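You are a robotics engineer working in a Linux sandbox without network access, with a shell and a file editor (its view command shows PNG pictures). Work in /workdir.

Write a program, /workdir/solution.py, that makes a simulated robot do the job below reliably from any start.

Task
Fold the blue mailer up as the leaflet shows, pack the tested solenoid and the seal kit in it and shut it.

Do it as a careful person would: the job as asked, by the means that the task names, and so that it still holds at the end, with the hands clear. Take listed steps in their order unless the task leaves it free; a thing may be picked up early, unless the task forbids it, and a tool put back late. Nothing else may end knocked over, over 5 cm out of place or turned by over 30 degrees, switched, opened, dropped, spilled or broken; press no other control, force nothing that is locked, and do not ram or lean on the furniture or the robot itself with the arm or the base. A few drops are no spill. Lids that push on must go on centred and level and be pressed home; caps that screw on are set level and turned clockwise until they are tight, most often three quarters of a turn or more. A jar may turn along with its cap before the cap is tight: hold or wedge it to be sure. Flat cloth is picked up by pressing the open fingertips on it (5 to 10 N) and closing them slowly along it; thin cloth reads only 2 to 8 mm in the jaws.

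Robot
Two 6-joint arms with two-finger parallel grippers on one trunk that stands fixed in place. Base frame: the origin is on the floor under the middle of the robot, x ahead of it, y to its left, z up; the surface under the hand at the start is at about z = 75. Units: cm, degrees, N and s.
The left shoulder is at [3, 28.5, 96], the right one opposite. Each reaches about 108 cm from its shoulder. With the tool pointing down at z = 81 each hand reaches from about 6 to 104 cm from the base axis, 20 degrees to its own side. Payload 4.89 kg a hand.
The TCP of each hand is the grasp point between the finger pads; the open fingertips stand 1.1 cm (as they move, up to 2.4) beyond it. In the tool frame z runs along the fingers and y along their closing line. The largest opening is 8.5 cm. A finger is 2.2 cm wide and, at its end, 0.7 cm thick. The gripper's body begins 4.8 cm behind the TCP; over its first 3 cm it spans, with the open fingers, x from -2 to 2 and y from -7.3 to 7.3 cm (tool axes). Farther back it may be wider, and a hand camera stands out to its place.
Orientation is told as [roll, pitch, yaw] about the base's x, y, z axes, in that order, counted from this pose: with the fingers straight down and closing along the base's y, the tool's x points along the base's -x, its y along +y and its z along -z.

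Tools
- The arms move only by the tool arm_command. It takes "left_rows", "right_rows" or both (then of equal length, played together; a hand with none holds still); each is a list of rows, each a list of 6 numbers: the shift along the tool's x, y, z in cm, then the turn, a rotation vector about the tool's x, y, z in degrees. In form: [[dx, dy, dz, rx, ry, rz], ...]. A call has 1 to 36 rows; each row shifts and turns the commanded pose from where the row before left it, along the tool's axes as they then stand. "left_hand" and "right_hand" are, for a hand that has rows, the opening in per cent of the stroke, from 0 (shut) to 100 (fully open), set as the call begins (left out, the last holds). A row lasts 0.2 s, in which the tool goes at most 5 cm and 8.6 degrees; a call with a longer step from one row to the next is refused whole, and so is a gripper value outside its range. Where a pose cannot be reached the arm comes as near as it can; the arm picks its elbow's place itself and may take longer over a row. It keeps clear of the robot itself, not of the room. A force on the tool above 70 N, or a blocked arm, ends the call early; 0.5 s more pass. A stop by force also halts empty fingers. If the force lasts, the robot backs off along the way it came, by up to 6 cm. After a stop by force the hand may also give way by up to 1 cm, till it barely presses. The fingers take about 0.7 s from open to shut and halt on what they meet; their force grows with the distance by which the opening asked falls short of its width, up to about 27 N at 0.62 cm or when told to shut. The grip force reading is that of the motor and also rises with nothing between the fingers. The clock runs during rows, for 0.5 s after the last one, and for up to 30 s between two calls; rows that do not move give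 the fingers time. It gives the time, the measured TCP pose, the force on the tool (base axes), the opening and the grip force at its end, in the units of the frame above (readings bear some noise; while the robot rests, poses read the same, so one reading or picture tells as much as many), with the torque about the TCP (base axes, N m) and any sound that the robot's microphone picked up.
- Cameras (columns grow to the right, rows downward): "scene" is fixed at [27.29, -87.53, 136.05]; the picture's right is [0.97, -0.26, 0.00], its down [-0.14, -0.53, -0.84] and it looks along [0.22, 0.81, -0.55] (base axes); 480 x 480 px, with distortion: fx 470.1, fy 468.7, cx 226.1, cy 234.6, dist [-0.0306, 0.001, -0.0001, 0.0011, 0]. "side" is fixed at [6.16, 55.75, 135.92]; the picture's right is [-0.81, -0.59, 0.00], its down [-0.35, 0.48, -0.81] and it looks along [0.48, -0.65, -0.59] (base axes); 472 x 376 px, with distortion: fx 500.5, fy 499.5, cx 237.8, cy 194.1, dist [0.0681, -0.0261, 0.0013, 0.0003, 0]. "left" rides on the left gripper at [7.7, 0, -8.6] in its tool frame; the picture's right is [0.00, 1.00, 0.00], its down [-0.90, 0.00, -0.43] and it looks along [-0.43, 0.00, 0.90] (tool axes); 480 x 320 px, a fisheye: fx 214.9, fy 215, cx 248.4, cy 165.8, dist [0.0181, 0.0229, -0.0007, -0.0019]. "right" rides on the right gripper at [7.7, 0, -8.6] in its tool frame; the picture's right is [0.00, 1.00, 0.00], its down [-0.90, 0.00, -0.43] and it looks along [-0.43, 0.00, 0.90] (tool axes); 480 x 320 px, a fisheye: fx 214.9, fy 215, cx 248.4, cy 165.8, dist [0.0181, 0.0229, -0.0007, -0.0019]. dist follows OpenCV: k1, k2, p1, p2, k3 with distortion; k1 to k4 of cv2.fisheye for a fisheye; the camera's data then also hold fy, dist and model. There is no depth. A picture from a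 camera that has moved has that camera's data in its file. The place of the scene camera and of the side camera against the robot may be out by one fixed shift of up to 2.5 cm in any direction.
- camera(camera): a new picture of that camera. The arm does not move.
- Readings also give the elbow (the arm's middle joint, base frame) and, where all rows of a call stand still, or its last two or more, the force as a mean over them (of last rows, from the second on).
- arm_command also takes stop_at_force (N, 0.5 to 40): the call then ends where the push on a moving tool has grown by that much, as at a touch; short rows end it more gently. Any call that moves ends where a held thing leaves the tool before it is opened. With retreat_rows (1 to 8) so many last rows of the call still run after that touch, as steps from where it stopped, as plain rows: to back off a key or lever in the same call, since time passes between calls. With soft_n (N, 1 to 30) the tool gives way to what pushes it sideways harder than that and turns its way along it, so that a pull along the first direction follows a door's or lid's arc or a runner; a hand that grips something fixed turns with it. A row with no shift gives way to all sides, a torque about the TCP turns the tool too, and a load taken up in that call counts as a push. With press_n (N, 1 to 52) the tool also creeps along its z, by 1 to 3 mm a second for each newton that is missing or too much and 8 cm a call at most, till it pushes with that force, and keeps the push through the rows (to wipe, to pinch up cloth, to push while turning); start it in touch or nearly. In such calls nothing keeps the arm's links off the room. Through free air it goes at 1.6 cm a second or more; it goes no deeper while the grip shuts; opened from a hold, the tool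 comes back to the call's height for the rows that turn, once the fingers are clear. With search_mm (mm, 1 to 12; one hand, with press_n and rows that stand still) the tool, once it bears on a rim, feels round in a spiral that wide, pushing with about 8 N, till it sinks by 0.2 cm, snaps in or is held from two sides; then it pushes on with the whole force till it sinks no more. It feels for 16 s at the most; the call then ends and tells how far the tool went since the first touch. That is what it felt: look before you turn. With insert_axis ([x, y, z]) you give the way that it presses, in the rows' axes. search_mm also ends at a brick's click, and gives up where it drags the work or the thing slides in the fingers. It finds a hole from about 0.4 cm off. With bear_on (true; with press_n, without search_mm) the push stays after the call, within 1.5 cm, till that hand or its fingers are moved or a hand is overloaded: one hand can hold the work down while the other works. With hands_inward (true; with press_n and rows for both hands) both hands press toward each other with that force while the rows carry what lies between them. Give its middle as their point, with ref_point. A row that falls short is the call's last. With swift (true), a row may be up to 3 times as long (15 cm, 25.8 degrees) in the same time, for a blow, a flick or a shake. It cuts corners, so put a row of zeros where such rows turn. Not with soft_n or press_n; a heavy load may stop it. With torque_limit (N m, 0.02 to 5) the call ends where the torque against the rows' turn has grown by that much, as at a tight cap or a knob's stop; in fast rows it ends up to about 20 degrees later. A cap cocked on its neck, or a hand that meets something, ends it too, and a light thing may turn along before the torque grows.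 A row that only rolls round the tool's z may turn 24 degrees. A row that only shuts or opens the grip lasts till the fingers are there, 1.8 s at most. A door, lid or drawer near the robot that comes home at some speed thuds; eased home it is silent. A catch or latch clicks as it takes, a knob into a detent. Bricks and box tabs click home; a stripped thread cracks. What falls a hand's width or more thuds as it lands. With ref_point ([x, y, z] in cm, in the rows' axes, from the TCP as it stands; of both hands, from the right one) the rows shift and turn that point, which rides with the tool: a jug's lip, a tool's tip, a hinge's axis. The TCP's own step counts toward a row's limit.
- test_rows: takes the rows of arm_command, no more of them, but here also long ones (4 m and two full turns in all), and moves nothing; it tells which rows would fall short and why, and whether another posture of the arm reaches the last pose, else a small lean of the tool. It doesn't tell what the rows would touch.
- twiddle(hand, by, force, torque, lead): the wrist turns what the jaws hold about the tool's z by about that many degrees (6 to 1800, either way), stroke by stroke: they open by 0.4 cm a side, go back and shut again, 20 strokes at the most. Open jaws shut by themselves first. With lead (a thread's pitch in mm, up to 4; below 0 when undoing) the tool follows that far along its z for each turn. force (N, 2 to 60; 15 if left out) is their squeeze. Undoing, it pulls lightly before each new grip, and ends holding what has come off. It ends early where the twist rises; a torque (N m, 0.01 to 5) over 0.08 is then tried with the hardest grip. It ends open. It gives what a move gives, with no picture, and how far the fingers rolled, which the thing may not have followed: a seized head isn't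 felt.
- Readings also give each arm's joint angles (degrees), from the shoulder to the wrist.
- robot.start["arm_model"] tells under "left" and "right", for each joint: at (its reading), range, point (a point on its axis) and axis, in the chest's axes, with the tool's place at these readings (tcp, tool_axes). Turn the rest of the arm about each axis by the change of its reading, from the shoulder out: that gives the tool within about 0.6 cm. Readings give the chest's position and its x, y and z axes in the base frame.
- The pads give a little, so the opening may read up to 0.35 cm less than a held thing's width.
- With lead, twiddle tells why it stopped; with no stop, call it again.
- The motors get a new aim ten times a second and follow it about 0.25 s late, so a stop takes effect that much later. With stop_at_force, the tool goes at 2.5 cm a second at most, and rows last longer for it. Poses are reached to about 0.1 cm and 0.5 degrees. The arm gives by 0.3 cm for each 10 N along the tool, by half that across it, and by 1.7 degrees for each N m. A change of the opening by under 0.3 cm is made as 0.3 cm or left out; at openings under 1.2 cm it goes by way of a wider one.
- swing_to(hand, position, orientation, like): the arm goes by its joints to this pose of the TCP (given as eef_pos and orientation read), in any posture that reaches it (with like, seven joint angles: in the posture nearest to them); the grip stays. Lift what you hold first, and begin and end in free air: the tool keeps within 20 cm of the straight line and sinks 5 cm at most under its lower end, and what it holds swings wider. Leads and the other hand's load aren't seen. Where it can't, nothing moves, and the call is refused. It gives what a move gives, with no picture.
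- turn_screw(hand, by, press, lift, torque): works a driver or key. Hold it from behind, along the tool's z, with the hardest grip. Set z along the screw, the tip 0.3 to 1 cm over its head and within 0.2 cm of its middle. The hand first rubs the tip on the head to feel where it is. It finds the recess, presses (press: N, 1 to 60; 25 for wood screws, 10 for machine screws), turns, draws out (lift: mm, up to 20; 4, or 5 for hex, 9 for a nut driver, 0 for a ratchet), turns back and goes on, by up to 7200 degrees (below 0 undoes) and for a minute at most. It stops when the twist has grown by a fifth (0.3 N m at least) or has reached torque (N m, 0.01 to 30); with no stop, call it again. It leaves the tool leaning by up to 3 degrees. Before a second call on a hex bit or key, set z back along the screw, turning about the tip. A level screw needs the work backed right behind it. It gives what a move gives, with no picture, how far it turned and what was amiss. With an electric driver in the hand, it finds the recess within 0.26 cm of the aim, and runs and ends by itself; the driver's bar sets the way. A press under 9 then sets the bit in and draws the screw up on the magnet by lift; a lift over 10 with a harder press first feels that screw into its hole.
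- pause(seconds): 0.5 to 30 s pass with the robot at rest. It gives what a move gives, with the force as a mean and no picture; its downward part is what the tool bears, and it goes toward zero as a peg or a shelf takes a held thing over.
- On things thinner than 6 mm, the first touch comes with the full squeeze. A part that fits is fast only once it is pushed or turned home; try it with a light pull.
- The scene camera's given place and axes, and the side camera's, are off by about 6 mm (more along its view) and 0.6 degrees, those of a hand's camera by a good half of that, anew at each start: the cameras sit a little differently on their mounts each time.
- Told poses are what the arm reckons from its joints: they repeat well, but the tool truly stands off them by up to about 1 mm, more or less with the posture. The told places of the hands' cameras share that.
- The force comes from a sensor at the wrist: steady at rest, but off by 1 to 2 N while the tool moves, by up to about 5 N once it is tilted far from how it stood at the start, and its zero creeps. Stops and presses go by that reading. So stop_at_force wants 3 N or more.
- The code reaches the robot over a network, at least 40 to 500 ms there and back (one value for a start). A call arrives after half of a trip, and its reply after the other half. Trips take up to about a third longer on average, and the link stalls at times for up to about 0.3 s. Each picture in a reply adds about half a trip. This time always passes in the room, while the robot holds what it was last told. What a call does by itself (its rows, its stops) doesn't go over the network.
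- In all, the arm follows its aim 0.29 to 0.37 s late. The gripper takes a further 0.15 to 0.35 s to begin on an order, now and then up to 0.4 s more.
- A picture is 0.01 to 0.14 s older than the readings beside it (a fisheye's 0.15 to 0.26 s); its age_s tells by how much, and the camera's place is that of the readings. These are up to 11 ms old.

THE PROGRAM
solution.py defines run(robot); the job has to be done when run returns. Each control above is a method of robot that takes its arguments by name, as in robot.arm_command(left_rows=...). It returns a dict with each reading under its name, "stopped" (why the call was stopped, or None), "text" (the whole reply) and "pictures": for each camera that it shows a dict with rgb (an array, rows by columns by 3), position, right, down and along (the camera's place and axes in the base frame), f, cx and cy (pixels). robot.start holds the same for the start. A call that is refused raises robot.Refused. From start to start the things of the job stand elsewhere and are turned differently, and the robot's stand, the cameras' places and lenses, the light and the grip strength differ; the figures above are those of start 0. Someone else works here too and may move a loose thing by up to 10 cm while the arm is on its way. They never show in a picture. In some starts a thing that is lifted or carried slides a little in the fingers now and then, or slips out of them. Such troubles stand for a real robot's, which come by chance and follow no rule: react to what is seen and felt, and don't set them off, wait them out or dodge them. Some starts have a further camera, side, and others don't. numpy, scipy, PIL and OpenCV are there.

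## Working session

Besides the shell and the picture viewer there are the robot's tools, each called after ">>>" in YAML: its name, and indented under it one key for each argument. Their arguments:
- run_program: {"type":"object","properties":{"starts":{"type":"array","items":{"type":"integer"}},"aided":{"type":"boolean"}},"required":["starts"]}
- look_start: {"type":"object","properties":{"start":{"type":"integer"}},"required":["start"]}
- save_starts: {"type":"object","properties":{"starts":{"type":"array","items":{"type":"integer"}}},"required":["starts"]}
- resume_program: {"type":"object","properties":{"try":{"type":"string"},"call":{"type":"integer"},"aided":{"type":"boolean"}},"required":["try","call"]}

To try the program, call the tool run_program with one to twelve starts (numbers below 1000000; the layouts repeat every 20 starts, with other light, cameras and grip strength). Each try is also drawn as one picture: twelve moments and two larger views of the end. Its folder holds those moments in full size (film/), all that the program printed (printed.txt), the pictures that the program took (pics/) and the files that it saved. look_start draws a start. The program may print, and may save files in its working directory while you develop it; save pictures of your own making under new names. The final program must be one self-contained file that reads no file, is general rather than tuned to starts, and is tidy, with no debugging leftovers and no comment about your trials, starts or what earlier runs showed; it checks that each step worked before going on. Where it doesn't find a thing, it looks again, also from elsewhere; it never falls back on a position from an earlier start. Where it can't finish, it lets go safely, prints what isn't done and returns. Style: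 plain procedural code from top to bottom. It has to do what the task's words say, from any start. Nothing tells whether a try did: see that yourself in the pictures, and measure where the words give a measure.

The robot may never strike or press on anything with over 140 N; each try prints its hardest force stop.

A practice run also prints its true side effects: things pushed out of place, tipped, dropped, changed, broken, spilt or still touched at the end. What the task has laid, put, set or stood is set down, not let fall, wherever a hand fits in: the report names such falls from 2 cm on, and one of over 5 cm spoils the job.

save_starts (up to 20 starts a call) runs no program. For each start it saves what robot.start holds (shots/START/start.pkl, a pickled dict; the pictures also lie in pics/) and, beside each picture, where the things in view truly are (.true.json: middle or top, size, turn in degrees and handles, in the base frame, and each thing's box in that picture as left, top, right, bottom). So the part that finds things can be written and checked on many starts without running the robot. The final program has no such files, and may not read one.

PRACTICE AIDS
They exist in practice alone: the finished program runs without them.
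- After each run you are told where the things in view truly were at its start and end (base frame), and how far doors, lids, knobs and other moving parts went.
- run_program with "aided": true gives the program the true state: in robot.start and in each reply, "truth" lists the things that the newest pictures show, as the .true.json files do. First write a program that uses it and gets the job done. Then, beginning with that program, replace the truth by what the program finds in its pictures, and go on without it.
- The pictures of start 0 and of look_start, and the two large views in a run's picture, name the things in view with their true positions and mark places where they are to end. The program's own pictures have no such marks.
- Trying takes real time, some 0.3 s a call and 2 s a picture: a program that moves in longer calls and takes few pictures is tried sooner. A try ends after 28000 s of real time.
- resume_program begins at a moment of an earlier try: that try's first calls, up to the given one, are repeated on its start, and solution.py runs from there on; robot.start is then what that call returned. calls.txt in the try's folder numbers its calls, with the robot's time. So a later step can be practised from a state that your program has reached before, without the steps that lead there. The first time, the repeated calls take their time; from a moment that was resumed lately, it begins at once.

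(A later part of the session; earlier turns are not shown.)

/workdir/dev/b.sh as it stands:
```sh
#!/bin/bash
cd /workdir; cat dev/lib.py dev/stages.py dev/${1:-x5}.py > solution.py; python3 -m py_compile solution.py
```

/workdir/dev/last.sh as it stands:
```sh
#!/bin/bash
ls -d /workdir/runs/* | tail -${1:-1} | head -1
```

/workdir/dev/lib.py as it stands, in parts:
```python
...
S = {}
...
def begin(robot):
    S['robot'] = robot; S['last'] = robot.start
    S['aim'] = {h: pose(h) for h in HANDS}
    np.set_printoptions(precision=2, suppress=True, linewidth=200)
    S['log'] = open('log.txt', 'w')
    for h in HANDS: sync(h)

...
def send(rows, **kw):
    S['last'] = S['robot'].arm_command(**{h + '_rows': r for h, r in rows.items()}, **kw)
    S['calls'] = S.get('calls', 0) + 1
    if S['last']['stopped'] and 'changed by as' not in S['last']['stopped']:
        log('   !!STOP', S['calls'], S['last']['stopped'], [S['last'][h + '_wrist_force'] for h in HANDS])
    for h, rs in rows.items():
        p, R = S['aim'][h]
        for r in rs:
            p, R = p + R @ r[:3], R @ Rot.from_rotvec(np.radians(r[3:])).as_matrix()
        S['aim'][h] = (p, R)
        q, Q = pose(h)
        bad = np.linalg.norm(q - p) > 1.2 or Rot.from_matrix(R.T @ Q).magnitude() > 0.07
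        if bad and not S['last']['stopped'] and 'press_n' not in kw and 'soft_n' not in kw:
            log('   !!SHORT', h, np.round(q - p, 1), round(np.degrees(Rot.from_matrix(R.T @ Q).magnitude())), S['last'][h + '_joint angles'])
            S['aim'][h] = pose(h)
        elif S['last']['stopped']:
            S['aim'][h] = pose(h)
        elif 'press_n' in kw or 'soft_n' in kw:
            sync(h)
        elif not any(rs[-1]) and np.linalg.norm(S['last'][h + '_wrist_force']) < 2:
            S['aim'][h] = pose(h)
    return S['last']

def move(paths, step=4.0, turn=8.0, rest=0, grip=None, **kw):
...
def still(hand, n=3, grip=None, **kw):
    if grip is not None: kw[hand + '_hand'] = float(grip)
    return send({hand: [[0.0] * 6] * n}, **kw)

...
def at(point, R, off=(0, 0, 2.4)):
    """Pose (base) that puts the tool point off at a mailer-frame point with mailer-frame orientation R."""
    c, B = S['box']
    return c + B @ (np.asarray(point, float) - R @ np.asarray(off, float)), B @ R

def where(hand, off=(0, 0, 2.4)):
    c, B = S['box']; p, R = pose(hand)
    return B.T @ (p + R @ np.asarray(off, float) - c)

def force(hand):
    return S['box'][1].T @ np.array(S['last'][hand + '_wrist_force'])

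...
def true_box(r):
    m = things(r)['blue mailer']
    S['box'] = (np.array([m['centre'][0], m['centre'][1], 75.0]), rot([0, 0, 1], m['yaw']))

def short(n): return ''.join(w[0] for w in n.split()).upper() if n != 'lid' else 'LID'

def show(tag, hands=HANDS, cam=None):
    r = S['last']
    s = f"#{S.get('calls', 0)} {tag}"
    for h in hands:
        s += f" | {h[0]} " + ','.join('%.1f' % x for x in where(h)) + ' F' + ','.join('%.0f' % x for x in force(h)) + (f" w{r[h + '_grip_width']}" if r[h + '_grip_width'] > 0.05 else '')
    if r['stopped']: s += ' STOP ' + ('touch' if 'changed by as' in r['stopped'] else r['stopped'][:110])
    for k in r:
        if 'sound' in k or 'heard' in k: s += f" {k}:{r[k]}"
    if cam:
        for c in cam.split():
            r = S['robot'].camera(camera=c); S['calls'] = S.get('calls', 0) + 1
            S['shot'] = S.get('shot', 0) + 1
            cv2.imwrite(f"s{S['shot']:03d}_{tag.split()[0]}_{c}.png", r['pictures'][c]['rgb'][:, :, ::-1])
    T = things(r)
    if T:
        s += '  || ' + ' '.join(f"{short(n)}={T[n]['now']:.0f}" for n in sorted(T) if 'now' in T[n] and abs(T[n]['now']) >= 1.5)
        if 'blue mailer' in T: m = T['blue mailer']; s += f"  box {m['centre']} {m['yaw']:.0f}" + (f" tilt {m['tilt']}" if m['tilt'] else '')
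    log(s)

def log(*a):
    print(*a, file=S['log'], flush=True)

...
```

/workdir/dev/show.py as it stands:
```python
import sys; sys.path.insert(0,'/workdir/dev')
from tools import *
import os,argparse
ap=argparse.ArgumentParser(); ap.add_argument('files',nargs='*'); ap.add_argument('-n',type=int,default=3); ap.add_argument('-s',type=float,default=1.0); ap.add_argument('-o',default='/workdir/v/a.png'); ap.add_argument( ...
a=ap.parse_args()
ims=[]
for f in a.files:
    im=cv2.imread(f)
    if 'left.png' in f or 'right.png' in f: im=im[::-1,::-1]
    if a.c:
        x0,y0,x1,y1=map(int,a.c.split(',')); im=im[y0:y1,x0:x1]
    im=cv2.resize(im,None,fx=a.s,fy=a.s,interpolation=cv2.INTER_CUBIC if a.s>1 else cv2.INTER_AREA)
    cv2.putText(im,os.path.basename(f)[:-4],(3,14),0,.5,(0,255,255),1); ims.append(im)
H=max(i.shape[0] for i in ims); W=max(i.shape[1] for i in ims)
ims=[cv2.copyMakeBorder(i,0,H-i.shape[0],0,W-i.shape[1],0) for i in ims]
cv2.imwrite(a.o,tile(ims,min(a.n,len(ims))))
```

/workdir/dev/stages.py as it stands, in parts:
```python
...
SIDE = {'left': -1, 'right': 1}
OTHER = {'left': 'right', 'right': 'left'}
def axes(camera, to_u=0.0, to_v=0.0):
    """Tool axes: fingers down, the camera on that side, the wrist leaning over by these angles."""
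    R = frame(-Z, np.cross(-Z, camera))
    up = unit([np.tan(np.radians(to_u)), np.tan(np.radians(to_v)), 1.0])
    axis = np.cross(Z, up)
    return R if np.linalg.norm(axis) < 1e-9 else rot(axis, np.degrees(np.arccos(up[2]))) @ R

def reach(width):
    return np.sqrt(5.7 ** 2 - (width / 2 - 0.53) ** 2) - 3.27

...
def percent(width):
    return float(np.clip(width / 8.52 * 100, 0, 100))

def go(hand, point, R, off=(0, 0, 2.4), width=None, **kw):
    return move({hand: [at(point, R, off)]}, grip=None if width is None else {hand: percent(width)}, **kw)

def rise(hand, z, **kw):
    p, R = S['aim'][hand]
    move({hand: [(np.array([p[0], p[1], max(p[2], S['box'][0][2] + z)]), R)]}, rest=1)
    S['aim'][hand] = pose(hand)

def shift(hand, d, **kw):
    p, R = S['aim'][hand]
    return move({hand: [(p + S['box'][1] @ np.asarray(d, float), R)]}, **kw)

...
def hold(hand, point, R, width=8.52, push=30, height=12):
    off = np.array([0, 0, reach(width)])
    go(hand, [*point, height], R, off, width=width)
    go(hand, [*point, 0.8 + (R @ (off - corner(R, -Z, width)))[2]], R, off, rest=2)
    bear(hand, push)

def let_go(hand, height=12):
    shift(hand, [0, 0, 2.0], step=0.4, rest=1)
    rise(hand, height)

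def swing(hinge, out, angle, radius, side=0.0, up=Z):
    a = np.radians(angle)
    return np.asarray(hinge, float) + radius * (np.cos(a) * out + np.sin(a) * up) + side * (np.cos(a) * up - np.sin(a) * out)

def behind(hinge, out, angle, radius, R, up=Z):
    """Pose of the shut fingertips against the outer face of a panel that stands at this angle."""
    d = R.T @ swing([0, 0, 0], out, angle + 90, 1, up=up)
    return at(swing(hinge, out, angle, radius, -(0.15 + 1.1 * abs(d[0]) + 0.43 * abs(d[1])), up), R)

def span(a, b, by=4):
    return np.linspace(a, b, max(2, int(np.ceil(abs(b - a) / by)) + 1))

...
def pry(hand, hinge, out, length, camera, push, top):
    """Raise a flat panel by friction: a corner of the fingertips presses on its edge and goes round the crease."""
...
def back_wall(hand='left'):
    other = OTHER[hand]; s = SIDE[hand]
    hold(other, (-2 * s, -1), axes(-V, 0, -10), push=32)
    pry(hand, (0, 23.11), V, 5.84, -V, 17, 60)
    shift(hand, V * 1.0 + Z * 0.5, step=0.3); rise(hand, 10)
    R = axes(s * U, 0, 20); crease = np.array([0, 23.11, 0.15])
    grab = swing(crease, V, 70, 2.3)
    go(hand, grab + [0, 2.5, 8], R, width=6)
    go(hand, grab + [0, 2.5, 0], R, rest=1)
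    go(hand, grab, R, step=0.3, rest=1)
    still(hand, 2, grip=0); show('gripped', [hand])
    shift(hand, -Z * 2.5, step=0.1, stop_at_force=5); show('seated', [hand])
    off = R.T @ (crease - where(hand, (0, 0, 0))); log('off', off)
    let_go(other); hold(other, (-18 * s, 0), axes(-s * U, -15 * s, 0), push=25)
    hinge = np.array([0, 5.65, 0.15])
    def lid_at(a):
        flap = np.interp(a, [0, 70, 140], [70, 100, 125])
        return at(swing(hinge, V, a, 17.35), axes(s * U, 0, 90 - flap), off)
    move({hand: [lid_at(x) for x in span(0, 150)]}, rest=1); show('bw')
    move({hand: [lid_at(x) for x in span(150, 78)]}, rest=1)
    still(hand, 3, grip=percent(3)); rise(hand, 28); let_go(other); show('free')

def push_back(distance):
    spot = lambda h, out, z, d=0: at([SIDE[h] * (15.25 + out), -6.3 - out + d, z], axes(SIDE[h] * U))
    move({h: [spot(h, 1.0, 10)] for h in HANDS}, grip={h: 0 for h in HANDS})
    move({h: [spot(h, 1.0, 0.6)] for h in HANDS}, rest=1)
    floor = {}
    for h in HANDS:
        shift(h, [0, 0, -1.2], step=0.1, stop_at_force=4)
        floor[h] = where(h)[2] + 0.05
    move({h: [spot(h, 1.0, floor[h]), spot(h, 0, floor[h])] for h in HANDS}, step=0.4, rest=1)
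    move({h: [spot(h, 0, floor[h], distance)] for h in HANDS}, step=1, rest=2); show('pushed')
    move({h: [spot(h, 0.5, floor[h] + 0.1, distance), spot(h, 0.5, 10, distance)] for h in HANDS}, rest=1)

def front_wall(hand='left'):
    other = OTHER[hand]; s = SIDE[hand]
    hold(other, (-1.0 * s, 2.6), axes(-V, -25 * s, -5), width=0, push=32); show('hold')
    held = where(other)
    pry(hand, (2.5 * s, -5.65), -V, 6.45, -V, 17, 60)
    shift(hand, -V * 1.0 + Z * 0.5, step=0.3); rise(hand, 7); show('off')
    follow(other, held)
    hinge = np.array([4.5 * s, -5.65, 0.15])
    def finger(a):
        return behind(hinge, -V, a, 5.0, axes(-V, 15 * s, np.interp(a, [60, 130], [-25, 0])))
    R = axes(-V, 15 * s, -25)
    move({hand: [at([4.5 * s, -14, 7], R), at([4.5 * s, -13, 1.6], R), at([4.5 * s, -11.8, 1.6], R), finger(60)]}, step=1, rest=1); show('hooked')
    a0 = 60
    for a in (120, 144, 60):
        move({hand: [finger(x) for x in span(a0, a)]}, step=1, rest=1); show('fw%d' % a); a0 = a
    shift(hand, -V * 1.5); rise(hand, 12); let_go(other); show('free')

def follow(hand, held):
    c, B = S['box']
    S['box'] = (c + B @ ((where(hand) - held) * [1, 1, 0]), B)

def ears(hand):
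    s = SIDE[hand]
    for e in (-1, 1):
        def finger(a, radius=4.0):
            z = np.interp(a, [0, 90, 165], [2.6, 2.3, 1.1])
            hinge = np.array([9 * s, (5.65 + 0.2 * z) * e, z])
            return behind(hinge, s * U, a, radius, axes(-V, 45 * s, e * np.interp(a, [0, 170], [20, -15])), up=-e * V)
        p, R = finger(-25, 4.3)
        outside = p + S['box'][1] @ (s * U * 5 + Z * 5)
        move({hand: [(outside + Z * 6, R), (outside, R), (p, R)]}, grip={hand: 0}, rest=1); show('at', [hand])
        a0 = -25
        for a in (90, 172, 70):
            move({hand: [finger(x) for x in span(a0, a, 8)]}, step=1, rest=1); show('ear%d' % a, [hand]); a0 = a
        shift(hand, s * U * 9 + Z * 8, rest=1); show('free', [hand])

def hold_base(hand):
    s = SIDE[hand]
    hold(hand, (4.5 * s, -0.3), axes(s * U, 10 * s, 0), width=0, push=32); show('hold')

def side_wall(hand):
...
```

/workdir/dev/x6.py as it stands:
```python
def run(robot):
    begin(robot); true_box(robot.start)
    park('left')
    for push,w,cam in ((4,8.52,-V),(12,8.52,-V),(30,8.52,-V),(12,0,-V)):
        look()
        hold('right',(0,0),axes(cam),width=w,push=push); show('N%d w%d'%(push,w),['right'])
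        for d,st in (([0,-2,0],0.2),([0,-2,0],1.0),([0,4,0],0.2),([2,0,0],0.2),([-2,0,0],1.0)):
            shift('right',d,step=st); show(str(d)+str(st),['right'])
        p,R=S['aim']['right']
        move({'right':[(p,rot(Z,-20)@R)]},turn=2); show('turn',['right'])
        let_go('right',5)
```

```bash
cd /workdir; python3 - <<'E'
s=open('dev/lib.py').read()
s=s.replace("""        bad = np.linalg.norm(q - p) > 1.2 or Rot.from_matrix(R.T @ Q).magnitude() > 0.07
""","""        load = np.linalg.norm(S['last'][h + '_wrist_force'])
        bad = np.linalg.norm(q - p) > 1.0 + 0.04 * load or Rot.from_matrix(R.T @ Q).magnitude() > 0.06 + 0.004 * load
""")
open('dev/lib.py','w').write(s)
s=open('dev/stages.py').read()
a=s.index("    move({hand: [lid_at(x) for x in span(0, 150)]}"); b=s.index("def push_back")
s=s[:a]+'''    move({hand: [lid_at(x) for x in span(0, 143)]}, rest=1); show('bw')
    move({hand: [lid_at(x) for x in span(143, 76)]}, rest=1)
    still(hand, 3, grip=percent(3)); rise(hand, 28); show('free')
    def finger(a):
        return behind(hinge, V, a, 5.6, axes(s * U, 15 * s, np.interp(a, [70, 150], [30, 0])))
    R = axes(s * U, 15 * s, 30)
    move({hand: [at([20 * s, 12, 25], axes(s * U)), at([19 * s, 15, 7], R), at([0, 14, 6], R), finger(60)]}, grip={hand: 0}, rest=1); show('behind')
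    overfold(hand, hinge, V, finger, 60)
    shift(hand, V * 5 + Z * 2); shift(hand, s * U * 20); let_go(other); rise(hand, 14); show('free', cam='scene')

def overfold(hand, hinge, out, finger, begin):
    move({hand: [finger(x) for x in span(begin, 142)]}, step=1, rest=1); show('142')
    aim = 142
    for _ in range(6):
        arm = where(hand) - hinge
        angle = np.degrees(np.arctan2(arm[2] - 0.4, arm @ out))
        if angle > 161 or np.linalg.norm(force(hand)) > 44: break
        by = np.clip(164 - angle, 3, 9); aim += by
        if aim < 160: move({hand: [finger(aim)]}, step=0.3, rest=1)
        else: shift(hand, -Z * 0.09 * by, step=0.3, rest=1)
        show('over%.0f' % angle, [hand])
    move({hand: [finger(x) for x in span(150, 75)]}, step=1, rest=1); show('back')

'''+s[b:]
a=s.index("def front_wall")
s=s[:a]+'''def front_wall(hand='left'):
    other = OTHER[hand]; s = SIDE[hand]
    hold(other, (-1.0 * s, 2.6), axes(-V, -20 * s, -10), width=0, push=32); show('hold')
    held = where(other)
    pry(hand, (2.5 * s, -5.65), -V, 6.45, -V, 17, 66)
    shift(hand, -V * 1.0 + Z * 0.5, step=0.3); rise(hand, 9); show('off')
    follow(other, held)
    hinge = np.array([4.5 * s, -5.65, 0.15])
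    def finger(a):
        return behind(hinge, -V, a, np.interp(a, [60, 140], [5.0, 5.3]), axes(-V, 22 * s, np.interp(a, [60, 130], [-25, -8])))
    R = axes(-V, 22 * s, -25)
    move({hand: [at([4.5 * s, -14, 7], R), at([4.5 * s, -13, 1.6], R), at([4.5 * s, -11.8, 1.6], R), finger(60)]}, step=1, rest=1); show('hooked')
    overfold(hand, hinge, -V, finger, 60)
    shift(hand, -V * 2.5); rise(hand, 12); let_go(other); show('free')

def follow(hand, held):
    c, B = S['box']
    S['box'] = (c + B @ ((where(hand) - held) * [1, 1, 0]), B)

def ears(hand):
    s = SIDE[hand]
    for e in (-1, 1):
        def finger(a):
            z = np.interp(a, [0, 90, 150], [2.0, 1.6, 1.1])
            hinge = np.array([9 * s, 5.7 * e, z])
            return behind(hinge, s * U, a, 4.0, axes(-V, 45 * s, e * np.interp(a, [-10, 25], [0, -15])), up=-e * V)
        R = axes(-V, 45 * s, 0)
        spot = np.array([12.2 * s, 11.8 * e, 2.0])
        move({hand: [at([22 * s, 11.8 * e, 11], R), at(spot, R)]}, grip={hand: 0}, rest=1); show('at', [hand])
        a0 = -10
        for a in (90, 172, 75):
            move({hand: [finger(x) for x in span(a0, a, 8)]}, step=1, rest=1); show('ear%d' % a, [hand]); a0 = a
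        shift(hand, s * U * 10 + Z * 9, rest=1); show('free', [hand])

def hold_base(hand):
    s = SIDE[hand]
    hold(hand, (4.5 * s, -0.7), axes(s * U, 10 * s, 0), width=0, push=32); show('hold')

def side_wall(hand):
    other = OTHER[hand]; s = SIDE[hand]; out = s * U
    held = where(other)
    pry(hand, (16.5 * s, 0), out, 6.4, out, 14, 70)
    shift(hand, out * 1.0 + Z * 0.5, step=0.3); rise(hand, 9); show('off')
    follow(other, held)
    roll(hand)

def roll(hand):
    s = SIDE[hand]; out = s * U
    def finger(wall, flap, lean, width=0.0, radius=3.2):
        R = axes(-V, lean * s, 0)
        top = swing(9.33 * out + 0.15 * Z, out, wall, 6.5)
        knee = swing(top, out, wall + 12, 0.67)
        return at(swing(knee, out, wall + flap, radius, -0.15), R, (0, -s * (width / 2 + 0.35), reach(width)))
    R = axes(-V, 45 * s, 0)
    move({hand: [at(out * 25 + Z * 9, R), at(out * 23.5 + Z * 1.5, R), at(out * 21 + Z * 1.5, R), finger(0, 70, 45)]}, step=1.5, rest=1); show('hooked', [hand])
    a = np.array([0, 70, 45.0])
    for b in ([20, 78, 40], [60, 85, 20]):
        move({hand: [finger(*x) for x in np.linspace(a, b, 8)[1:]]}, step=1, rest=1); show(str(b), [hand]); a = b
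    for w in (1.5, 3, 4.3):
        move({hand: [finger(*a, w)]}, grip={hand: percent(w)}, step=0.5, rest=1); show('open', [hand])
    b = [88, 92, 0]
    move({hand: [finger(*x, w) for x in np.linspace(a, b, 6)[1:]]}, step=1, rest=1); show('over', [hand], cam=hand)
    R = axes(-V)
    for z in (6, 4.5, 3.2):
        go(hand, out * (9.6 - w / 2) + Z * z, R, (0, 0, reach(w)), step=0.5, rest=1); show('down', [hand])
    for w in (3.2, 2.2, 1.3):
        go(hand, out * (9.5 - w / 2) + Z * 3.0, R, (0, 0, reach(w)), width=w, step=0.5, rest=2); show('close', [hand])
    go(hand, out * 9.0 + Z * 3.0, R, width=0, rest=4); show('pinched', cam='scene ' + hand)
    still(hand, 4, grip=percent(3)); show('opened')
    rise(hand, 12); show('free', cam='scene')
'''
open('dev/stages.py','w').write(s)
E
dev/b.sh
```

```text
(no output)
```

>>> run_program:
  starts: [14]
  aided: true

```text
start 14: the program ran to its end; ended at 327 s after 148 calls; force stops 1, the hardest at 70 N; side effects: post box left side is still touched; picture: runs/027_start14/film.png
truly, at the start (base frame, cm): blue mailer middle [53.2, -4.6, 75.1], turned -94.0 degrees; tested solenoid middle [44.4, 29.2, 76.2], turned -102.0 degrees; blue mailer inside top [53.6, -4.6, 75.3], turned -94.0 degrees; seal kit middle [63.7, -27.4, 75.9], turned 180.0 degrees; red spool middle [53.5, -45.1, 77.6], turned -90.0 degrees; gold spool middle [53.5, -49.7, 77.5], turned -90.0 degrees; blue mailer left inner wall middle [54.5, 15.1, 75.1], turned to 0.0 degrees (shut 90.0, open 0.0); black spool middle [53.5, -54.3, 77.4], turned -90.0 degrees; blue mailer left wall top middle [54.3, 11.5, 75.1], turned to 0.0 degrees (shut 90.0, open 0.0); blue mailer left outer wall middle [54.0, 8.0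, 75.1], turned to -0.0 degrees (shut 90.0, open 0.0); blue spring middle [46.0, -45.1, 76.7], turned -90.0 degrees; blue mailer left front ear middle [45.2, 7.4, 75.1], turned to -0.0 degrees (shut 90.0, open 0.0); blue mailer right inner wall middle [52.0, -24.3, 75.1], turned to 0.0 degrees (shut 90.0, open 0.0); blue mailer left back ear middle [62.7, 6.3, 75.1], turned to 0.0 degrees (shut 90.0, open 0.0); silver spool middle [53.5, -58.9, 77.3], turned -90.0 degrees; green spring middle [46.0, -49.7, 76.6], turned -90.0 degrees
truly, at the end (base frame, cm): blue mailer middle [51.0, -4.9, 75.1], turned -88.0 degrees; tested solenoid middle [44.4, 29.2, 76.2], turned -102.0 degrees; blue mailer inside top [51.4, -4.8, 75.3], turned -88.0 degrees; seal kit middle [63.7, -27.4, 75.9], turned 180.0 degrees; blue mailer left outer wall middle [50.5, 7.7, 75.1], turned to -0.0 degrees (shut 90.0, open 0.0); blue mailer left wall top middle [50.4, 11.3, 75.2], turned to 0.1 degrees (shut 90.0, open 0.0); blue mailer left front ear middle [43.3, 5.9, 78.2], turned to -36.3 degrees (shut 90.0, open 0.0); blue mailer left back ear middle [58.0, 6.4, 78.1], turned to -37.5 degrees (shut 90.0, open 0.0); blue mailer right inner wall middle [51.4, -16.4, 83.0], turned to 79.3 degrees (shut 90.0, open 0.0); blue mailer lid middle [57.7, -4.6, 87.1], turned to -0.0 degrees (shut 90.0, open 0.0); blue mailer right front ear middle [48.0, -14.0, 78.4], turned to 89.5 degrees (shut 90.0, open 0.0); blue mailer right lid wing middle [58.1, -15.2, 87.1], turned to 0.4 degrees (shut 90.0, open 0.0); blue mailer left inner wall middle [50.3, 14.8, 75.2], turned to 0.0 degrees (shut 90.0, open 0.0); blue mailer front wall middle [45.1, -5.1, 78.4], turned to 86.8 degrees (shut 90.0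, open 0.0); blue mailer right back ear middle [54.7, -14.1, 78.5], turned to 82.3 degrees (shut 90.0, open 0.0); blue mailer right wall top middle [51.4, -18.5, 80.5], turned to 5.3 degrees (shut 90.0, open 0.0)
truly, parts that move: blue mailer left inner wall turns from 90 (shut) to 0 (open) degrees: 0 at the start, -0.1 to 0 on the way, 0 at the end; blue mailer left wall top turns from 90 (shut) to 0 (open) degrees: 0 at the start, -0.2 to 0.1 on the way, 0.1 at the end; blue mailer left outer wall turns from 90 (shut) to 0 (open) degrees: -0 at the start, -0 to 0.6 on the way, -0 at the end; blue mailer left front ear turns from 90 (shut) to 0 (open) degrees: -0 at the start, -67.8 to 0.3 on the way, -36.3 at the end; blue mailer right inner wall turns from 90 (shut) to 0 (open) degrees: 0 at the start, 0 to 137.6 on the way, 79.3 at the end; blue mailer left back ear turns from 90 (shut) to 0 (open) degrees: 0 at the start, -77.5 to 0 on the way, -37.5 at the end; blue mailer right back ear turns from 90 (shut) to 0 (open) degrees: 0 at the start, -77.5 to 155.4 on the way, 82.3 at the end; blue mailer right wall top turns from 90 (shut) to 0 (open) degrees: 0 at the start, -0.7 to 16.8 on the way, 5.3 at the end
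```

```bash
cd /workdir; tail -n +9 $(dev/last.sh)/log.txt | sed 's/  box \[.*//; s/| r 17\.[0-9].*w8\.[0-9]*//'
```

```text
#39 bw | l -0.1,-9.3,12.4 F-3,-1,4 w0.29   || BW=136 LID=11 RBE=-2 TF=-21
#42 free | l 0.0,9.5,25.6 F-1,-1,0 w2.99   || BW=68 TF=4
#43 behind | l -0.0,9.0,4.6 F-0,1,-0   || BW=82 TF=4
#44 142 | l -0.0,1.8,4.3 F-0,4,5   || BW=138 LBE=-4 RBE=-4 TF=4
#45 over136 | l -0.1,1.4,3.9 F-0,8,11  || BW=143 LBE=-13 RBE=-13
#46 over142 | l -0.0,1.3,3.5 F-1,1,22  || BW=147 LBE=-22 RBE=-22
#47 over146 | l 0.0,1.3,3.1 F-2,-0,30  || BW=151 LBE=-32 RBE=-32
#48 over150 | l 0.0,1.2,2.5 F0,-3,38  || BW=156 LBE=-50 RBE=-50
#49 over156 | l 0.0,1.1,1.9 F-2,-9,42  || BW=163 LBE=-78 RBE=-78
#50 back | l -0.1,7.6,5.4 F-0,-1,0   || BW=94 LBE=-38 RBE=-38 TF=4
#55 free | l -20.0,12.8,11.8 F0,-0,-0   || LBE=-38 RBE=-38 TF=4
#63 pushed | l -15.3,0.3,0.0 F-2,0,1 | r 15.3,0.3,0.1 F2,-0,0  || LBE=-38 RBE=-38
#69 hold | l -15.7,-6.9,10.1 F0,-0,-0 | r 1.0,2.6,0.5 F3,-7,33  || BW=86 LBE=-38 RBE=-38
#74 edge | l -2.5,-13.2,0.1 F0,-0,0 STOP touch  || BW=86 LBE=-38 RBE=-38
#75 pressed | l -2.6,-12.7,0.0 F-4,-16,3 | r 1.0,2.9,0.5 F3,2,31  || BW=86 LBE=-38 RBE=-38
#81 a69 | l -2.6,-9.0,5.9 F-6,-11,14  || BW=86 FW=64 LBE=-38 RBE=-38
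#83 off | l -2.5,-9.8,6.5 F-0,0,0 | r 1.0,3.1,0.5 F3,6,31  || BW=86 FW=30 LBE=-38 RBE=-38
#84 hooked | l -4.5,-9.2,3.8 F1,-3,-1 | r 1.0,2.6,0.5 F3,6,31  || BW=86 FW=59 LBE=-38 RBE=-38
#85 142 | l -4.5,-2.1,4.2 F-0,-6,2 | r 1.0,2.6,0.5 F2,6,31  || BW=86 FW=138 LBE=-38 LFE=-6 RBE=-38 RFE=-6
#86 over134 | l -4.5,-1.5,3.7 F-1,-9,7  || BW=86 FW=145 LBE=-38 LFE=-23 RBE=-38 RFE=-23
#87 over143 | l -4.5,-1.2,3.1 F-2,-3,12  || BW=86 FW=151 LBE=-38 LFE=-42 RBE=-38 RFE=-42
#88 over150 | l -4.5,-1.0,2.3 F-1,2,12  || BW=86 FW=158 LBE=-38 LFE=-68 RBE=-38 RFE=-69
#89 over159 | l -4.5,-1.0,2.2 F-2,0,20  || BW=86 FW=160 LBE=-38 LFE=-68 RBE=-38 RFE=-73
#90 over160 | l -4.5,-1.0,2.2 F1,0,26  || BW=86 FW=160 LBE=-38 LFE=-67 RBE=-38 RFE=-74
#91 over161 | l -4.5,-1.0,2.1 F1,-1,33  || BW=86 FW=160 LBE=-38 LFE=-67 RBE=-38 RFE=-75
#92 back | l -4.5,-8.1,4.8 F-1,-1,0 | r 1.0,2.5,0.5 F2,5,31  || BW=86 FW=94 LBE=-38 LFE=-36 RBE=-38 RFE=-40
#96 free | l -4.5,-10.5,9.9 F-1,-1,1 | r 1.0,2.1,9.8 F-0,-1,1  || BW=86 FW=93 LBE=-38 LFE=-36 RBE=-38 RFE=-40 TF=4
#103 hold | l -4.5,-0.7,0.4 F-2,-8,33 | r 38.1,-1.6,24.7 F-0,1,-0  || BW=86 FW=93 LBE=-38 LFE=-36 RBE=-38 RFE=-40
#104 at | r 12.2,-11.8,2.1 F-1,-3,2  || BW=86 FW=92 LBE=-38 LFE=-36 RFE=-40
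#105 ear90 | r 9.5,-1.7,1.6 F-1,-4,1  || BW=86 FW=92 LBE=-38 LFE=-36 RBE=-38 RFE=89
#106 ear172 | r 5.1,-3.9,1.1 F-1,-3,1  || BW=86 FW=86 LBE=-38 LFE=-36 RBE=-38 RFE=171
#107 ear75 | r 10.8,-2.0,1.7 F-2,-3,1  || BW=86 FW=86 LBE=-38 LFE=-36 RBE=-38 RFE=90
#108 free | r 20.7,-2.0,10.8 F-2,-4,1  || BW=86 FW=86 LBE=-38 LFE=-36 RFE=90
#109 at | r 12.1,11.9,2.1 F-1,-3,1  || BW=86 FW=86 LBE=-38 LFE=-36 RBE=-38
#110 ear90 | r 9.5,1.8,1.6 F-0,-4,2  || BW=90 FW=86 LBE=-38 LFE=-36 RBE=90 RFE=90
#111 ear172 | r 5.1,4.0,1.2 F-0,-4,2  || BW=86 FW=86 LBE=-38 LFE=-36 RBE=155 RFE=90
#112 ear75 | r 10.7,2.1,1.7 F-2,-3,2  || BW=85 FW=80 LBE=-38 LFE=-37 RBE=81 RFE=70
#113 free | r 20.7,2.1,10.8 F-1,-3,2  || BW=85 FW=80 LBE=-38 LFE=-37 RBE=81
#113 end | l -4.6,-0.4,0.4 F-5,-0,31 | r 20.7,2.1,10.8 F-1,-3,2  || BW=85 FW=80 LBE=-38 LFE=-37 RBE=81
#119 edge | r 24.0,-0.0,0.1 F2,1,0 STOP touch  || BW=85 FW=80 LBE=-38 LFE=-37 RFE=70
#120 pressed | l -4.6,-0.4,0.4 F-4,-0,31 | r 24.0,-0.1,0.1 F13,-1,1  || BW=85 FW=80 LBE=-38 LFE=-37 RFE=70
#126 a65 | r 20.1,0.0,5.5 F2,2,1  || BW=85 FW=80 LBE=-38 LFE=-37 RBE=81 RFE=70 RIW=55 RWT=11
#128 off | l -4.7,-0.4,0.4 F-5,0,31 | r 21.0,-0.0,6.6 F1,1,-0  || BW=85 FW=80 LBE=-38 LFE=-37 RFE=70 RIW=41 ROW=9 RWT=7
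#129 hooked | r 17.6,0.1,3.6 F1,-4,2  || BW=85 FW=80 LBE=-38 LFE=-37 RBE=81 RFE=70 RIW=50 ROW=12 RWT=10
#130 [20, 78, 40] | r 15.5,0.1,6.2 F1,-4,1  || BW=85 FW=80 LBE=-38 LFE=-37 RBE=81 RFE=71 RIW=49 ROW=33 RWT=11
#131 [60, 85, 20] | r 10.0,0.1,8.6 F1,-1,3  || BW=84 FW=80 LBE=-38 LFE=-37 RBE=87 RFE=86 RIW=48 ROW=75 RWT=10
#132 open | r 9.3,0.1,8.8 F0,-1,1 w1.48  || BW=84 FW=80 LBE=-38 LFE=-36 RBE=89 RFE=89 RIW=35 ROW=88 RWT=5
#133 open | r 8.5,0.0,9.0 F1,-1,2 w2.99  || BW=84 FW=80 LBE=-38 LFE=-36 RBE=90 RFE=90 RIW=40 ROW=90 RWT=7
#134 open | r 7.8,-0.0,9.0 F1,-1,1 w4.29  || BW=84 FW=80 LBE=-38 LFE=-36 RBE=90 RFE=90 RIW=45 ROW=90 RWT=9
#135 over | r 3.9,0.1,7.6 F8,-0,9 w4.32  || BW=83 FW=80 LBE=-38 LFE=-36 RBE=96 RFE=94 RIW=66 ROW=91 RWT=17
#137 down | r 7.2,0.1,6.0 F-4,1,6 w4.39  || BW=83 FW=81 LBE=-38 LFE=-36 RBE=87 RFE=86 RIW=101 ROW=76 RWT=14
#138 down | r 6.8,0.1,5.5 F-12,-5,27 w4.55  || BW=83 FW=82 LBE=-38 LFE=-36 RBE=88 RFE=95 RIW=108 ROW=82 RWT=8
#139 down | r 6.3,0.1,4.8 F-21,-7,39 w4.76  || BW=83 FW=84 LBE=-38 LFE=-36 RBE=89 RFE=107 RIW=112 ROW=88 RWT=6
   !!STOP 140 stopped in row 2 (left hand): the force on the tool passed its limit at 70 N (the readings are from after the stop); the commanded pose is now the measured one [[-1.7, -0.9, 3.7], [-0.9, 0.2, 6.0]]
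#140 close | r 6.5,0.2,4.8 F-0,-1,6 w3.48 STOP stopped in row 2 (left hand): the force on the tool passed its limit at 70 N (the readings are from after the   || BW=83 FW=85 LBE=-38 LFE=-36 RBE=89 RFE=110 RIW=109 ROW=90 RWT=10
#141 close | r 8.5,-0.0,2.9 F-2,1,1 w2.24  || BW=84 FW=87 LBE=-38 LFE=-36 RBE=90 RFE=90 RIW=137 ROW=90 RWT=15
#142 close | r 8.9,-0.0,2.9 F-2,0,0 w1.33  || BW=84 FW=87 LBE=-38 LFE=-36 RBE=90 RFE=90 RIW=135 ROW=90 RWT=13
#143 pinched | l -4.4,-0.3,0.5 F2,0,4 | r 9.0,-0.1,2.9 F-1,1,1  || BW=84 FW=87 LBE=-38 LFE=-36 RBE=89 RFE=90 RIW=131 ROW=89 RWT=11
#146 opened | l -4.5,-0.3,0.5 F1,-0,4 | r 9.0,-0.1,2.9 F-2,0,0 w2.96  || BW=85 FW=87 LBE=-38 LFE=-36 RBE=90 RFE=90 RIW=138 ROW=90 RWT=13
#147 free | l -4.5,-0.3,0.5 F1,0,3 | r 9.1,-0.2,9.5 F0,1,-0 w2.99  || FW=87 LBE=-38 LFE=-36 RBE=82 RFE=90 RIW=79 RWT=5
```

```bash
cd /workdir; grep -E '^#(96|103|106|110|111|113|128|135|139|141|147) ' $(dev/last.sh)/log.txt | sed 's/||.*box/box/'; python3 dev/show.py -n 3 -s 0.9 $(dev/last.sh)/s00[2-6]*.png
```

```text
#96 free | l -4.5,-10.5,9.9 F-1,-1,1 | r 1.0,2.1,9.8 F-0,-1,1  box [50.3, 0.1, 75.1] -91
#103 hold | l -4.5,-0.7,0.4 F-2,-8,33 | r 38.1,-1.6,24.7 F-0,1,-0  box [50.3, 0.1, 75.1] -91
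#106 ear172 | r 5.1,-3.9,1.1 F-1,-3,1  box [50.4, 0.1, 75.1] -91
#110 ear90 | r 9.5,1.8,1.6 F-0,-4,2  box [50.4, 0.1, 75.1] -91
#111 ear172 | r 5.1,4.0,1.2 F-0,-4,2  box [51.0, 0.4, 75.1] -87
#113 free | r 20.7,2.1,10.8 F-1,-3,2  box [50.9, 0.3, 75.1] -88
#113 end | l -4.6,-0.4,0.4 F-5,-0,31 | r 20.7,2.1,10.8 F-1,-3,2  box [50.9, 0.3, 75.1] -88
#128 off | l -4.7,-0.4,0.4 F-5,0,31 | r 21.0,-0.0,6.6 F1,1,-0  box [50.9, 0.4, 75.1] -88
#135 over | r 3.9,0.1,7.6 F8,-0,9 w4.32  box [50.9, 0.3, 75.1] -88
#139 down | r 6.3,0.1,4.8 F-21,-7,39 w4.76  box [50.9, 0.3, 75.1] -88
#141 close | r 8.5,-0.0,2.9 F-2,1,1 w2.24  box [51.0, -3.5, 75.1] -88
#147 free | l -4.5,-0.3,0.5 F1,0,3 | r 9.1,-0.2,9.5 F0,1,-0 w2.99  box [51.0, -4.9, 75.1] -88
```

View /workdir/v/a.png

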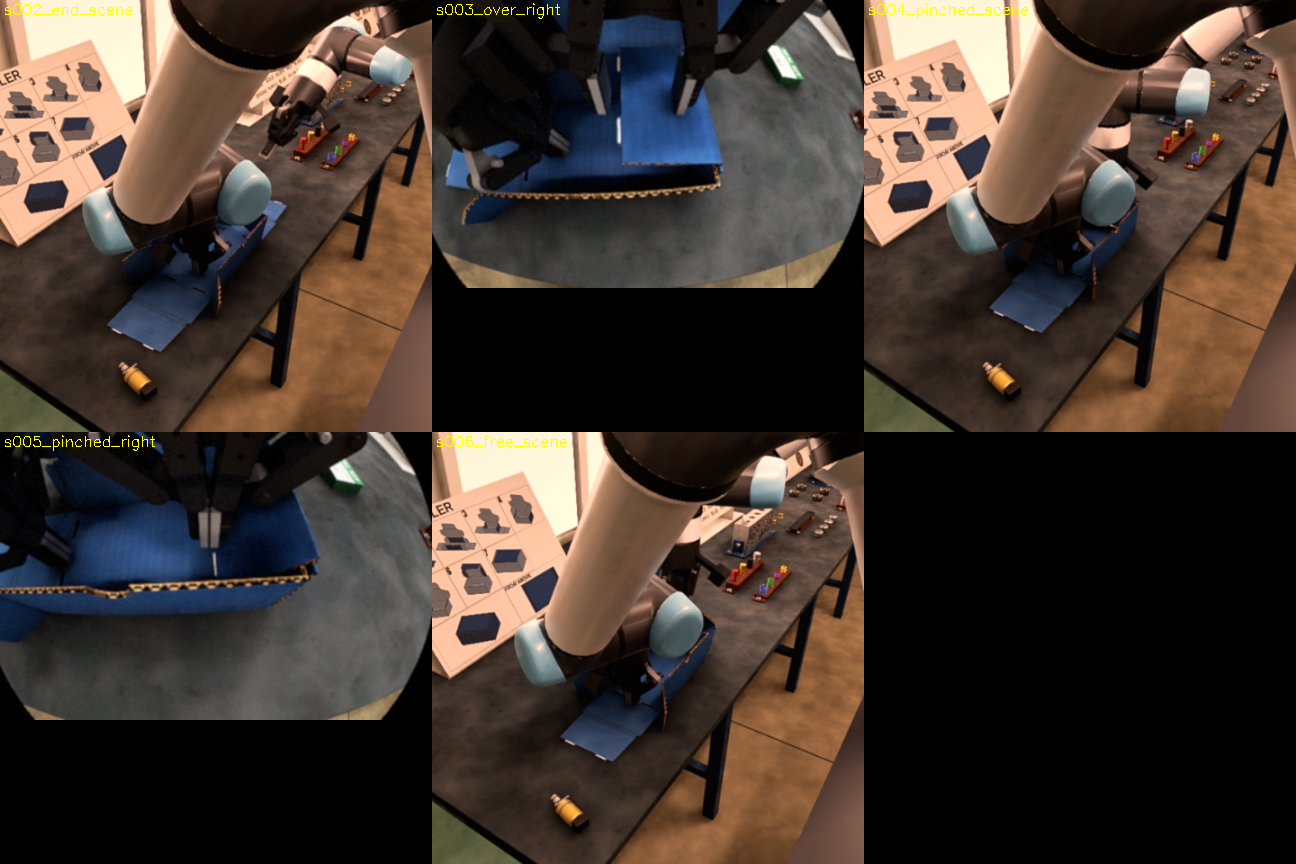

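```bash
cd /workdir; python3 - <<'E'
s=open('dev/stages.py').read()
s=s.replace("(0, -s * (width / 2 + 0.35), reach(width)))","(0, s * (width / 2 + 0.35), reach(width)))")
s=s.replace("    for e in (-1, 1):\n        def finger(a):","    for e in (1, -1):\n        def finger(a):")
s=s.replace("e * np.interp(a, [-10, 25], [0, -15]))","-e * np.interp(a, [-10, 25, 130, 172], [0, 8, 6, 12] if e > 0 else [0, 0, 0, 8]))")
s=s.replace("axes(-V, 45 * s, -e","axes(-V, 42 * s, -e")
open('dev/stages.py','w').write(s)
s=open('dev/lib.py').read()
s=s.replace("""    if T:
        s += '  || ' + ' '.join(f"{short(n)}={T[n]['now']:.0f}" for n in sorted(T) if 'now' in T[n] and abs(T[n]['now']) >= 1.5)
        if 'blue mailer' in T: m = T['blue mailer']; s += f"  box {m['centre']} {m['yaw']:.0f}" + (f" tilt {m['tilt']}" if m['tilt'] else '')
""","""    if T:
        seen = S.setdefault('seen', {})
        s += ' ||'
        for n in sorted(T):
            if 'now' in T[n] and abs(T[n]['now'] - seen.get(n, 0)) >= 1.5:
                seen[n] = T[n]['now']; s += f" {short(n)}={T[n]['now']:.0f}"
        if 'blue mailer' in T:
            m = T['blue mailer']; b = np.array([*m['centre'], m['yaw'] / 5])
            if np.abs(b - seen.get('box', 0)).max() > 0.15 or m['tilt']:
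                seen['box'] = b; s += f" box {m['centre']} {m['yaw']:.0f}" + (f" tilt {m['tilt']}" if m['tilt'] else '')
""")
open('dev/lib.py','w').write(s)
open('dev/x6.py','w').write('''
def run(robot):
    begin(robot); true_box(robot.start); show('start')
    ears('right'); show('end')
    side_wall('right')
''')
E
dev/b.sh x6
```

```text
(no output)
```

>>> resume_program:
  try: "027_start14"
  call: 103
  aided: true

```text
start 14: the program ran to its end; ended at 328 s after 45 calls; force stops 0; side effects: post box is still touched; picture: runs/028_start14/film.png
truly, at the start (base frame, cm): blue mailer middle [53.2, -4.6, 75.1], turned -94.0 degrees; tested solenoid middle [44.4, 29.2, 76.2], turned -102.0 degrees; blue mailer inside top [53.6, -4.6, 75.3], turned -94.0 degrees; seal kit middle [63.7, -27.4, 75.9], turned 180.0 degrees; red spool middle [53.5, -45.1, 77.6], turned -90.0 degrees; gold spool middle [53.5, -49.7, 77.5], turned -90.0 degrees; blue mailer left inner wall middle [54.5, 15.1, 75.1], turned to 0.0 degrees (shut 90.0, open 0.0); black spool middle [53.5, -54.3, 77.4], turned -90.0 degrees; blue mailer left wall top middle [54.3, 11.5, 75.1], turned to 0.0 degrees (shut 90.0, open 0.0); blue mailer left outer wall middle [54.0, 8.0, 75.1], turned to -0.0 degrees (shut 90.0, open 0.0); blue spring middle [46.0, -45.1, 76.7], turned -90.0 degrees; blue mailer left front ear middle [45.2, 7.4, 75.1], turned to -0.0 degrees (shut 90.0, open 0.0); blue mailer right inner wall middle [52.0, -24.3, 75.1], turned to 0.0 degrees (shut 90.0, open 0.0); blue mailer left back ear middle [62.7, 6.3, 75.1], turned to 0.0 degrees (shut 90.0, open 0.0); silver spool middle [53.5, -58.9, 77.3], turned -90.0 degrees; green spring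 middle [46.0, -49.7, 76.6], turned -90.0 degrees
truly, at the end (base frame, cm): blue mailer middle [50.7, 0.1, 75.1], turned -89.0 degrees; tested solenoid middle [44.4, 29.2, 76.2], turned -102.0 degrees; blue mailer inside top [51.1, 0.1, 75.3], turned -89.0 degrees; seal kit middle [63.7, -27.4, 75.9], turned 180.0 degrees; blue mailer right inner wall middle [50.9, -10.6, 82.4], turned to 73.2 degrees (shut 90.0, open 0.0); blue mailer front wall middle [44.6, 0.0, 78.3], turned to 81.0 degrees (shut 90.0, open 0.0); blue mailer right wall top middle [50.9, -13.4, 80.6], turned to 27.6 degrees (shut 90.0, open 0.0); blue mailer right lid wing middle [58.0, -10.4, 87.1], turned to 0.2 degrees (shut 90.0, open 0.0); blue mailer left outer wall middle [50.6, 12.7, 75.2], turned to 0.3 degrees (shut 90.0, open 0.0); blue mailer back wall middle [56.8, 0.2, 78.4], turned to 82.6 degrees (shut 90.0, open 0.0); blue mailer right front ear middle [47.2, -9.0, 78.6], turned to 87.4 degrees (shut 90.0, open 0.0); blue mailer left front ear middle [43.1, 11.1, 78.0], turned to -34.5 degrees (shut 90.0, open 0.0); blue mailer right back ear middle [54.4, -9.2, 78.6], turned to 80.8 degrees (shut 90.0, open 0.0); blue mailer right outer wall middle [50.9, -11.3, 77.7], turned to 51.3 degrees (shut 90.0, open 0.0); blue mailer left back ear middle [58.2, 11.2, 78.0], turned to -37.6 degrees (shut 90.0, open 0.0); blue mailer left wall top middle [50.6, 16.3, 75.2], turned to -0.1 degrees (shut 90.0, open 0.0)
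truly, parts that move: blue mailer left inner wall turns from 90 (shut) to 0 (open) degrees: 0 at the start, 0 to 0 on the way, -0 at the end; blue mailer left wall top turns from 90 (shut) to 0 (open) degrees: 0 at the start, -0.1 to 0 on the way, -0.1 at the end; blue mailer left outer wall turns from 90 (shut) to 0 (open) degrees: -0 at the start, -0 to 0.6 on the way, 0.3 at the end; blue mailer left front ear turns from 90 (shut) to 0 (open) degrees: -0 at the start, -67.8 to 0.3 on the way, -34.5 at the end; blue mailer right inner wall turns from 90 (shut) to 0 (open) degrees: 0 at the start, 0 to 131.7 on the way, 73.2 at the end; blue mailer left back ear turns from 90 (shut) to 0 (open) degrees: 0 at the start, -77.5 to 0 on the way, -37.6 at the end; blue mailer right back ear turns from 90 (shut) to 0 (open) degrees: 0 at the start, -77.5 to 148.3 on the way, 80.8 at the end; blue mailer right wall top turns from 90 (shut) to 0 (open) degrees: 0 at the start, -0.7 to 57.2 on the way, 27.6 at the end
```

```bash
cd /workdir; cat $(dev/last.sh)/log.txt
```

```text
#0 start | l -4.5,-0.7,0.4 F-2,-8,33 | r 38.1,-1.6,24.7 F-0,1,-0 || BW=86 FW=93 LBE=-38 LFE=-36 RBE=-38 RFE=-40 box [50.3, 0.1, 75.1] -91
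#1 at | r 12.2,11.8,2.1 F-1,-3,2 ||
#2 ear90 | r 9.4,1.7,1.6 F-0,-3,2 || BW=90 RBE=90
#3 ear172 | r 5.4,4.0,1.1 F9,-3,2 || RBE=148 RLW=15 box [51.2, 0.5, 75.2] -86
#4 ear75 | r 10.7,2.1,1.7 F-2,-3,2 || RBE=78 RLW=0
#5 free | r 20.7,2.1,10.7 F-1,-3,2 ||
#6 at | r 12.2,-11.7,2.0 F-1,-3,2 ||
#7 ear90 | r 9.5,-1.7,1.5 F2,-4,2 || RFE=85
#8 ear172 | r 5.4,-3.6,1.2 F4,4,4 || FW=80 LFE=-34 RFE=172 box [50.7, 0.3, 75.1] -89
#9 ear75 | r 10.8,-2.0,1.6 F-1,-3,1 || RFE=93
#10 free | r 20.7,-2.0,10.6 F-1,-4,1 ||
#10 end | l -4.6,-0.5,0.4 F-4,-3,32 | r 20.7,-2.0,10.6 F-1,-4,1 ||
#15 edge | r 23.7,0.0,0.1 F1,1,0 STOP touch ||
#16 pressed | l -4.6,-0.5,0.4 F-4,-2,32 | r 23.7,0.1,0.1 F16,1,0 ||
#23 a77 | r 18.8,-0.0,6.3 F5,-5,13 || RIW=76 RWT=2
#25 off | l -4.7,-0.5,0.4 F-5,-3,32 | r 19.7,0.1,6.5 F0,1,-0 || RIW=37
#26 hooked | r 18.0,-0.0,3.1 F-0,-4,1 || RIW=57 ROW=6 RWT=6
#27 [20, 78, 40] | r 16.0,-0.0,5.7 F1,-2,1 || BW=88 RIW=63 ROW=23 RWT=8
#28 [60, 85, 20] | r 10.6,-0.0,8.4 F1,-1,1 || BW=83 RBE=84 RIW=69 ROW=61 RWT=10
#29 open | r 11.3,-0.0,8.0 F0,-2,3 w1.48 || RIW=73
#30 open | r 12.0,-0.0,7.7 F1,-1,2 w2.99 ||
#31 open | r 12.6,-0.0,7.3 F1,-1,3 w4.29 ||
#32 over | r 8.8,-0.0,7.2 F0,1,3 w4.29 || RBE=89 RIW=82 ROW=89
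#34 down | r 7.5,-0.0,5.7 F0,1,2 w4.29 || RIW=102 ROW=90
#35 down | r 7.4,-0.0,4.2 F-0,0,2 w4.29 || RIW=120
#36 down | r 7.5,-0.0,3.0 F-1,-0,2 w4.32 || RFE=89 RIW=130
#37 close | r 7.8,-0.0,2.9 F-4,2,1 w3.07 || RIW=132 RWT=17
#38 close | r 8.2,-0.0,2.9 F-5,-1,-0 w2.16 || RIW=126 RWT=35
   !!STOP 39 stopped in row 3 (right hand): the held thing left the tool; the commanded pose is now the measured one [[-0.8, 1.6, 30.8], [0.0, 3.9, 0.1]]
#39 close | r 8.7,0.0,3.0 F-4,-0,0 w1.43 STOP stopped in row 3 (right hand): the held thing left the tool; the commanded pose is now the measured one || RIW=123 RWT=49
#40 pinched | l -4.4,-0.5,0.4 F-0,-2,31 | r 9.0,-0.1,2.9 F-4,0,0 w0.96 || RWT=57 box [50.7, 0.1, 75.1] -89
#43 opened | l -4.4,-0.5,0.4 F-0,-1,31 | r 9.0,-0.0,3.0 F-1,1,-0 w2.99 || RIW=119 RWT=45
#44 free | l -4.4,-0.5,0.4 F-0,-1,31 | r 9.1,-0.0,9.6 F-0,0,-0 w2.99 || RBE=81 RFE=87 RIW=73 ROW=51 RWT=28
```

```bash
cd /workdir; tail -8 runs/028_start14/calls.txt; cat > dev/x6.py <<'E'

def run(robot):
    begin(robot); true_box(robot.start); show('start')
    h='right'
    for i in range(6):
        shift(h,-Z*0.35,step=0.1,rest=2); show('down')
        log('   ', [l for l in S['last']['text'].split('\n') if 'sound' in l.lower() or 'click' in l.lower()])
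    show('x',cam='right')
    still(h,4,grip=percent(3)); show('opened')
    rise(h,12); show('free',cam='right')
    log(S['last'].keys())
E
dev/b.sh x6
```

```text
141 320.1 s arm_command
142 323.0 s arm_command
143 324.7 s arm_command
144 324.7 s camera
145 324.8 s camera
146 326.8 s arm_command
147 328.1 s arm_command
148 328.2 s camera
```

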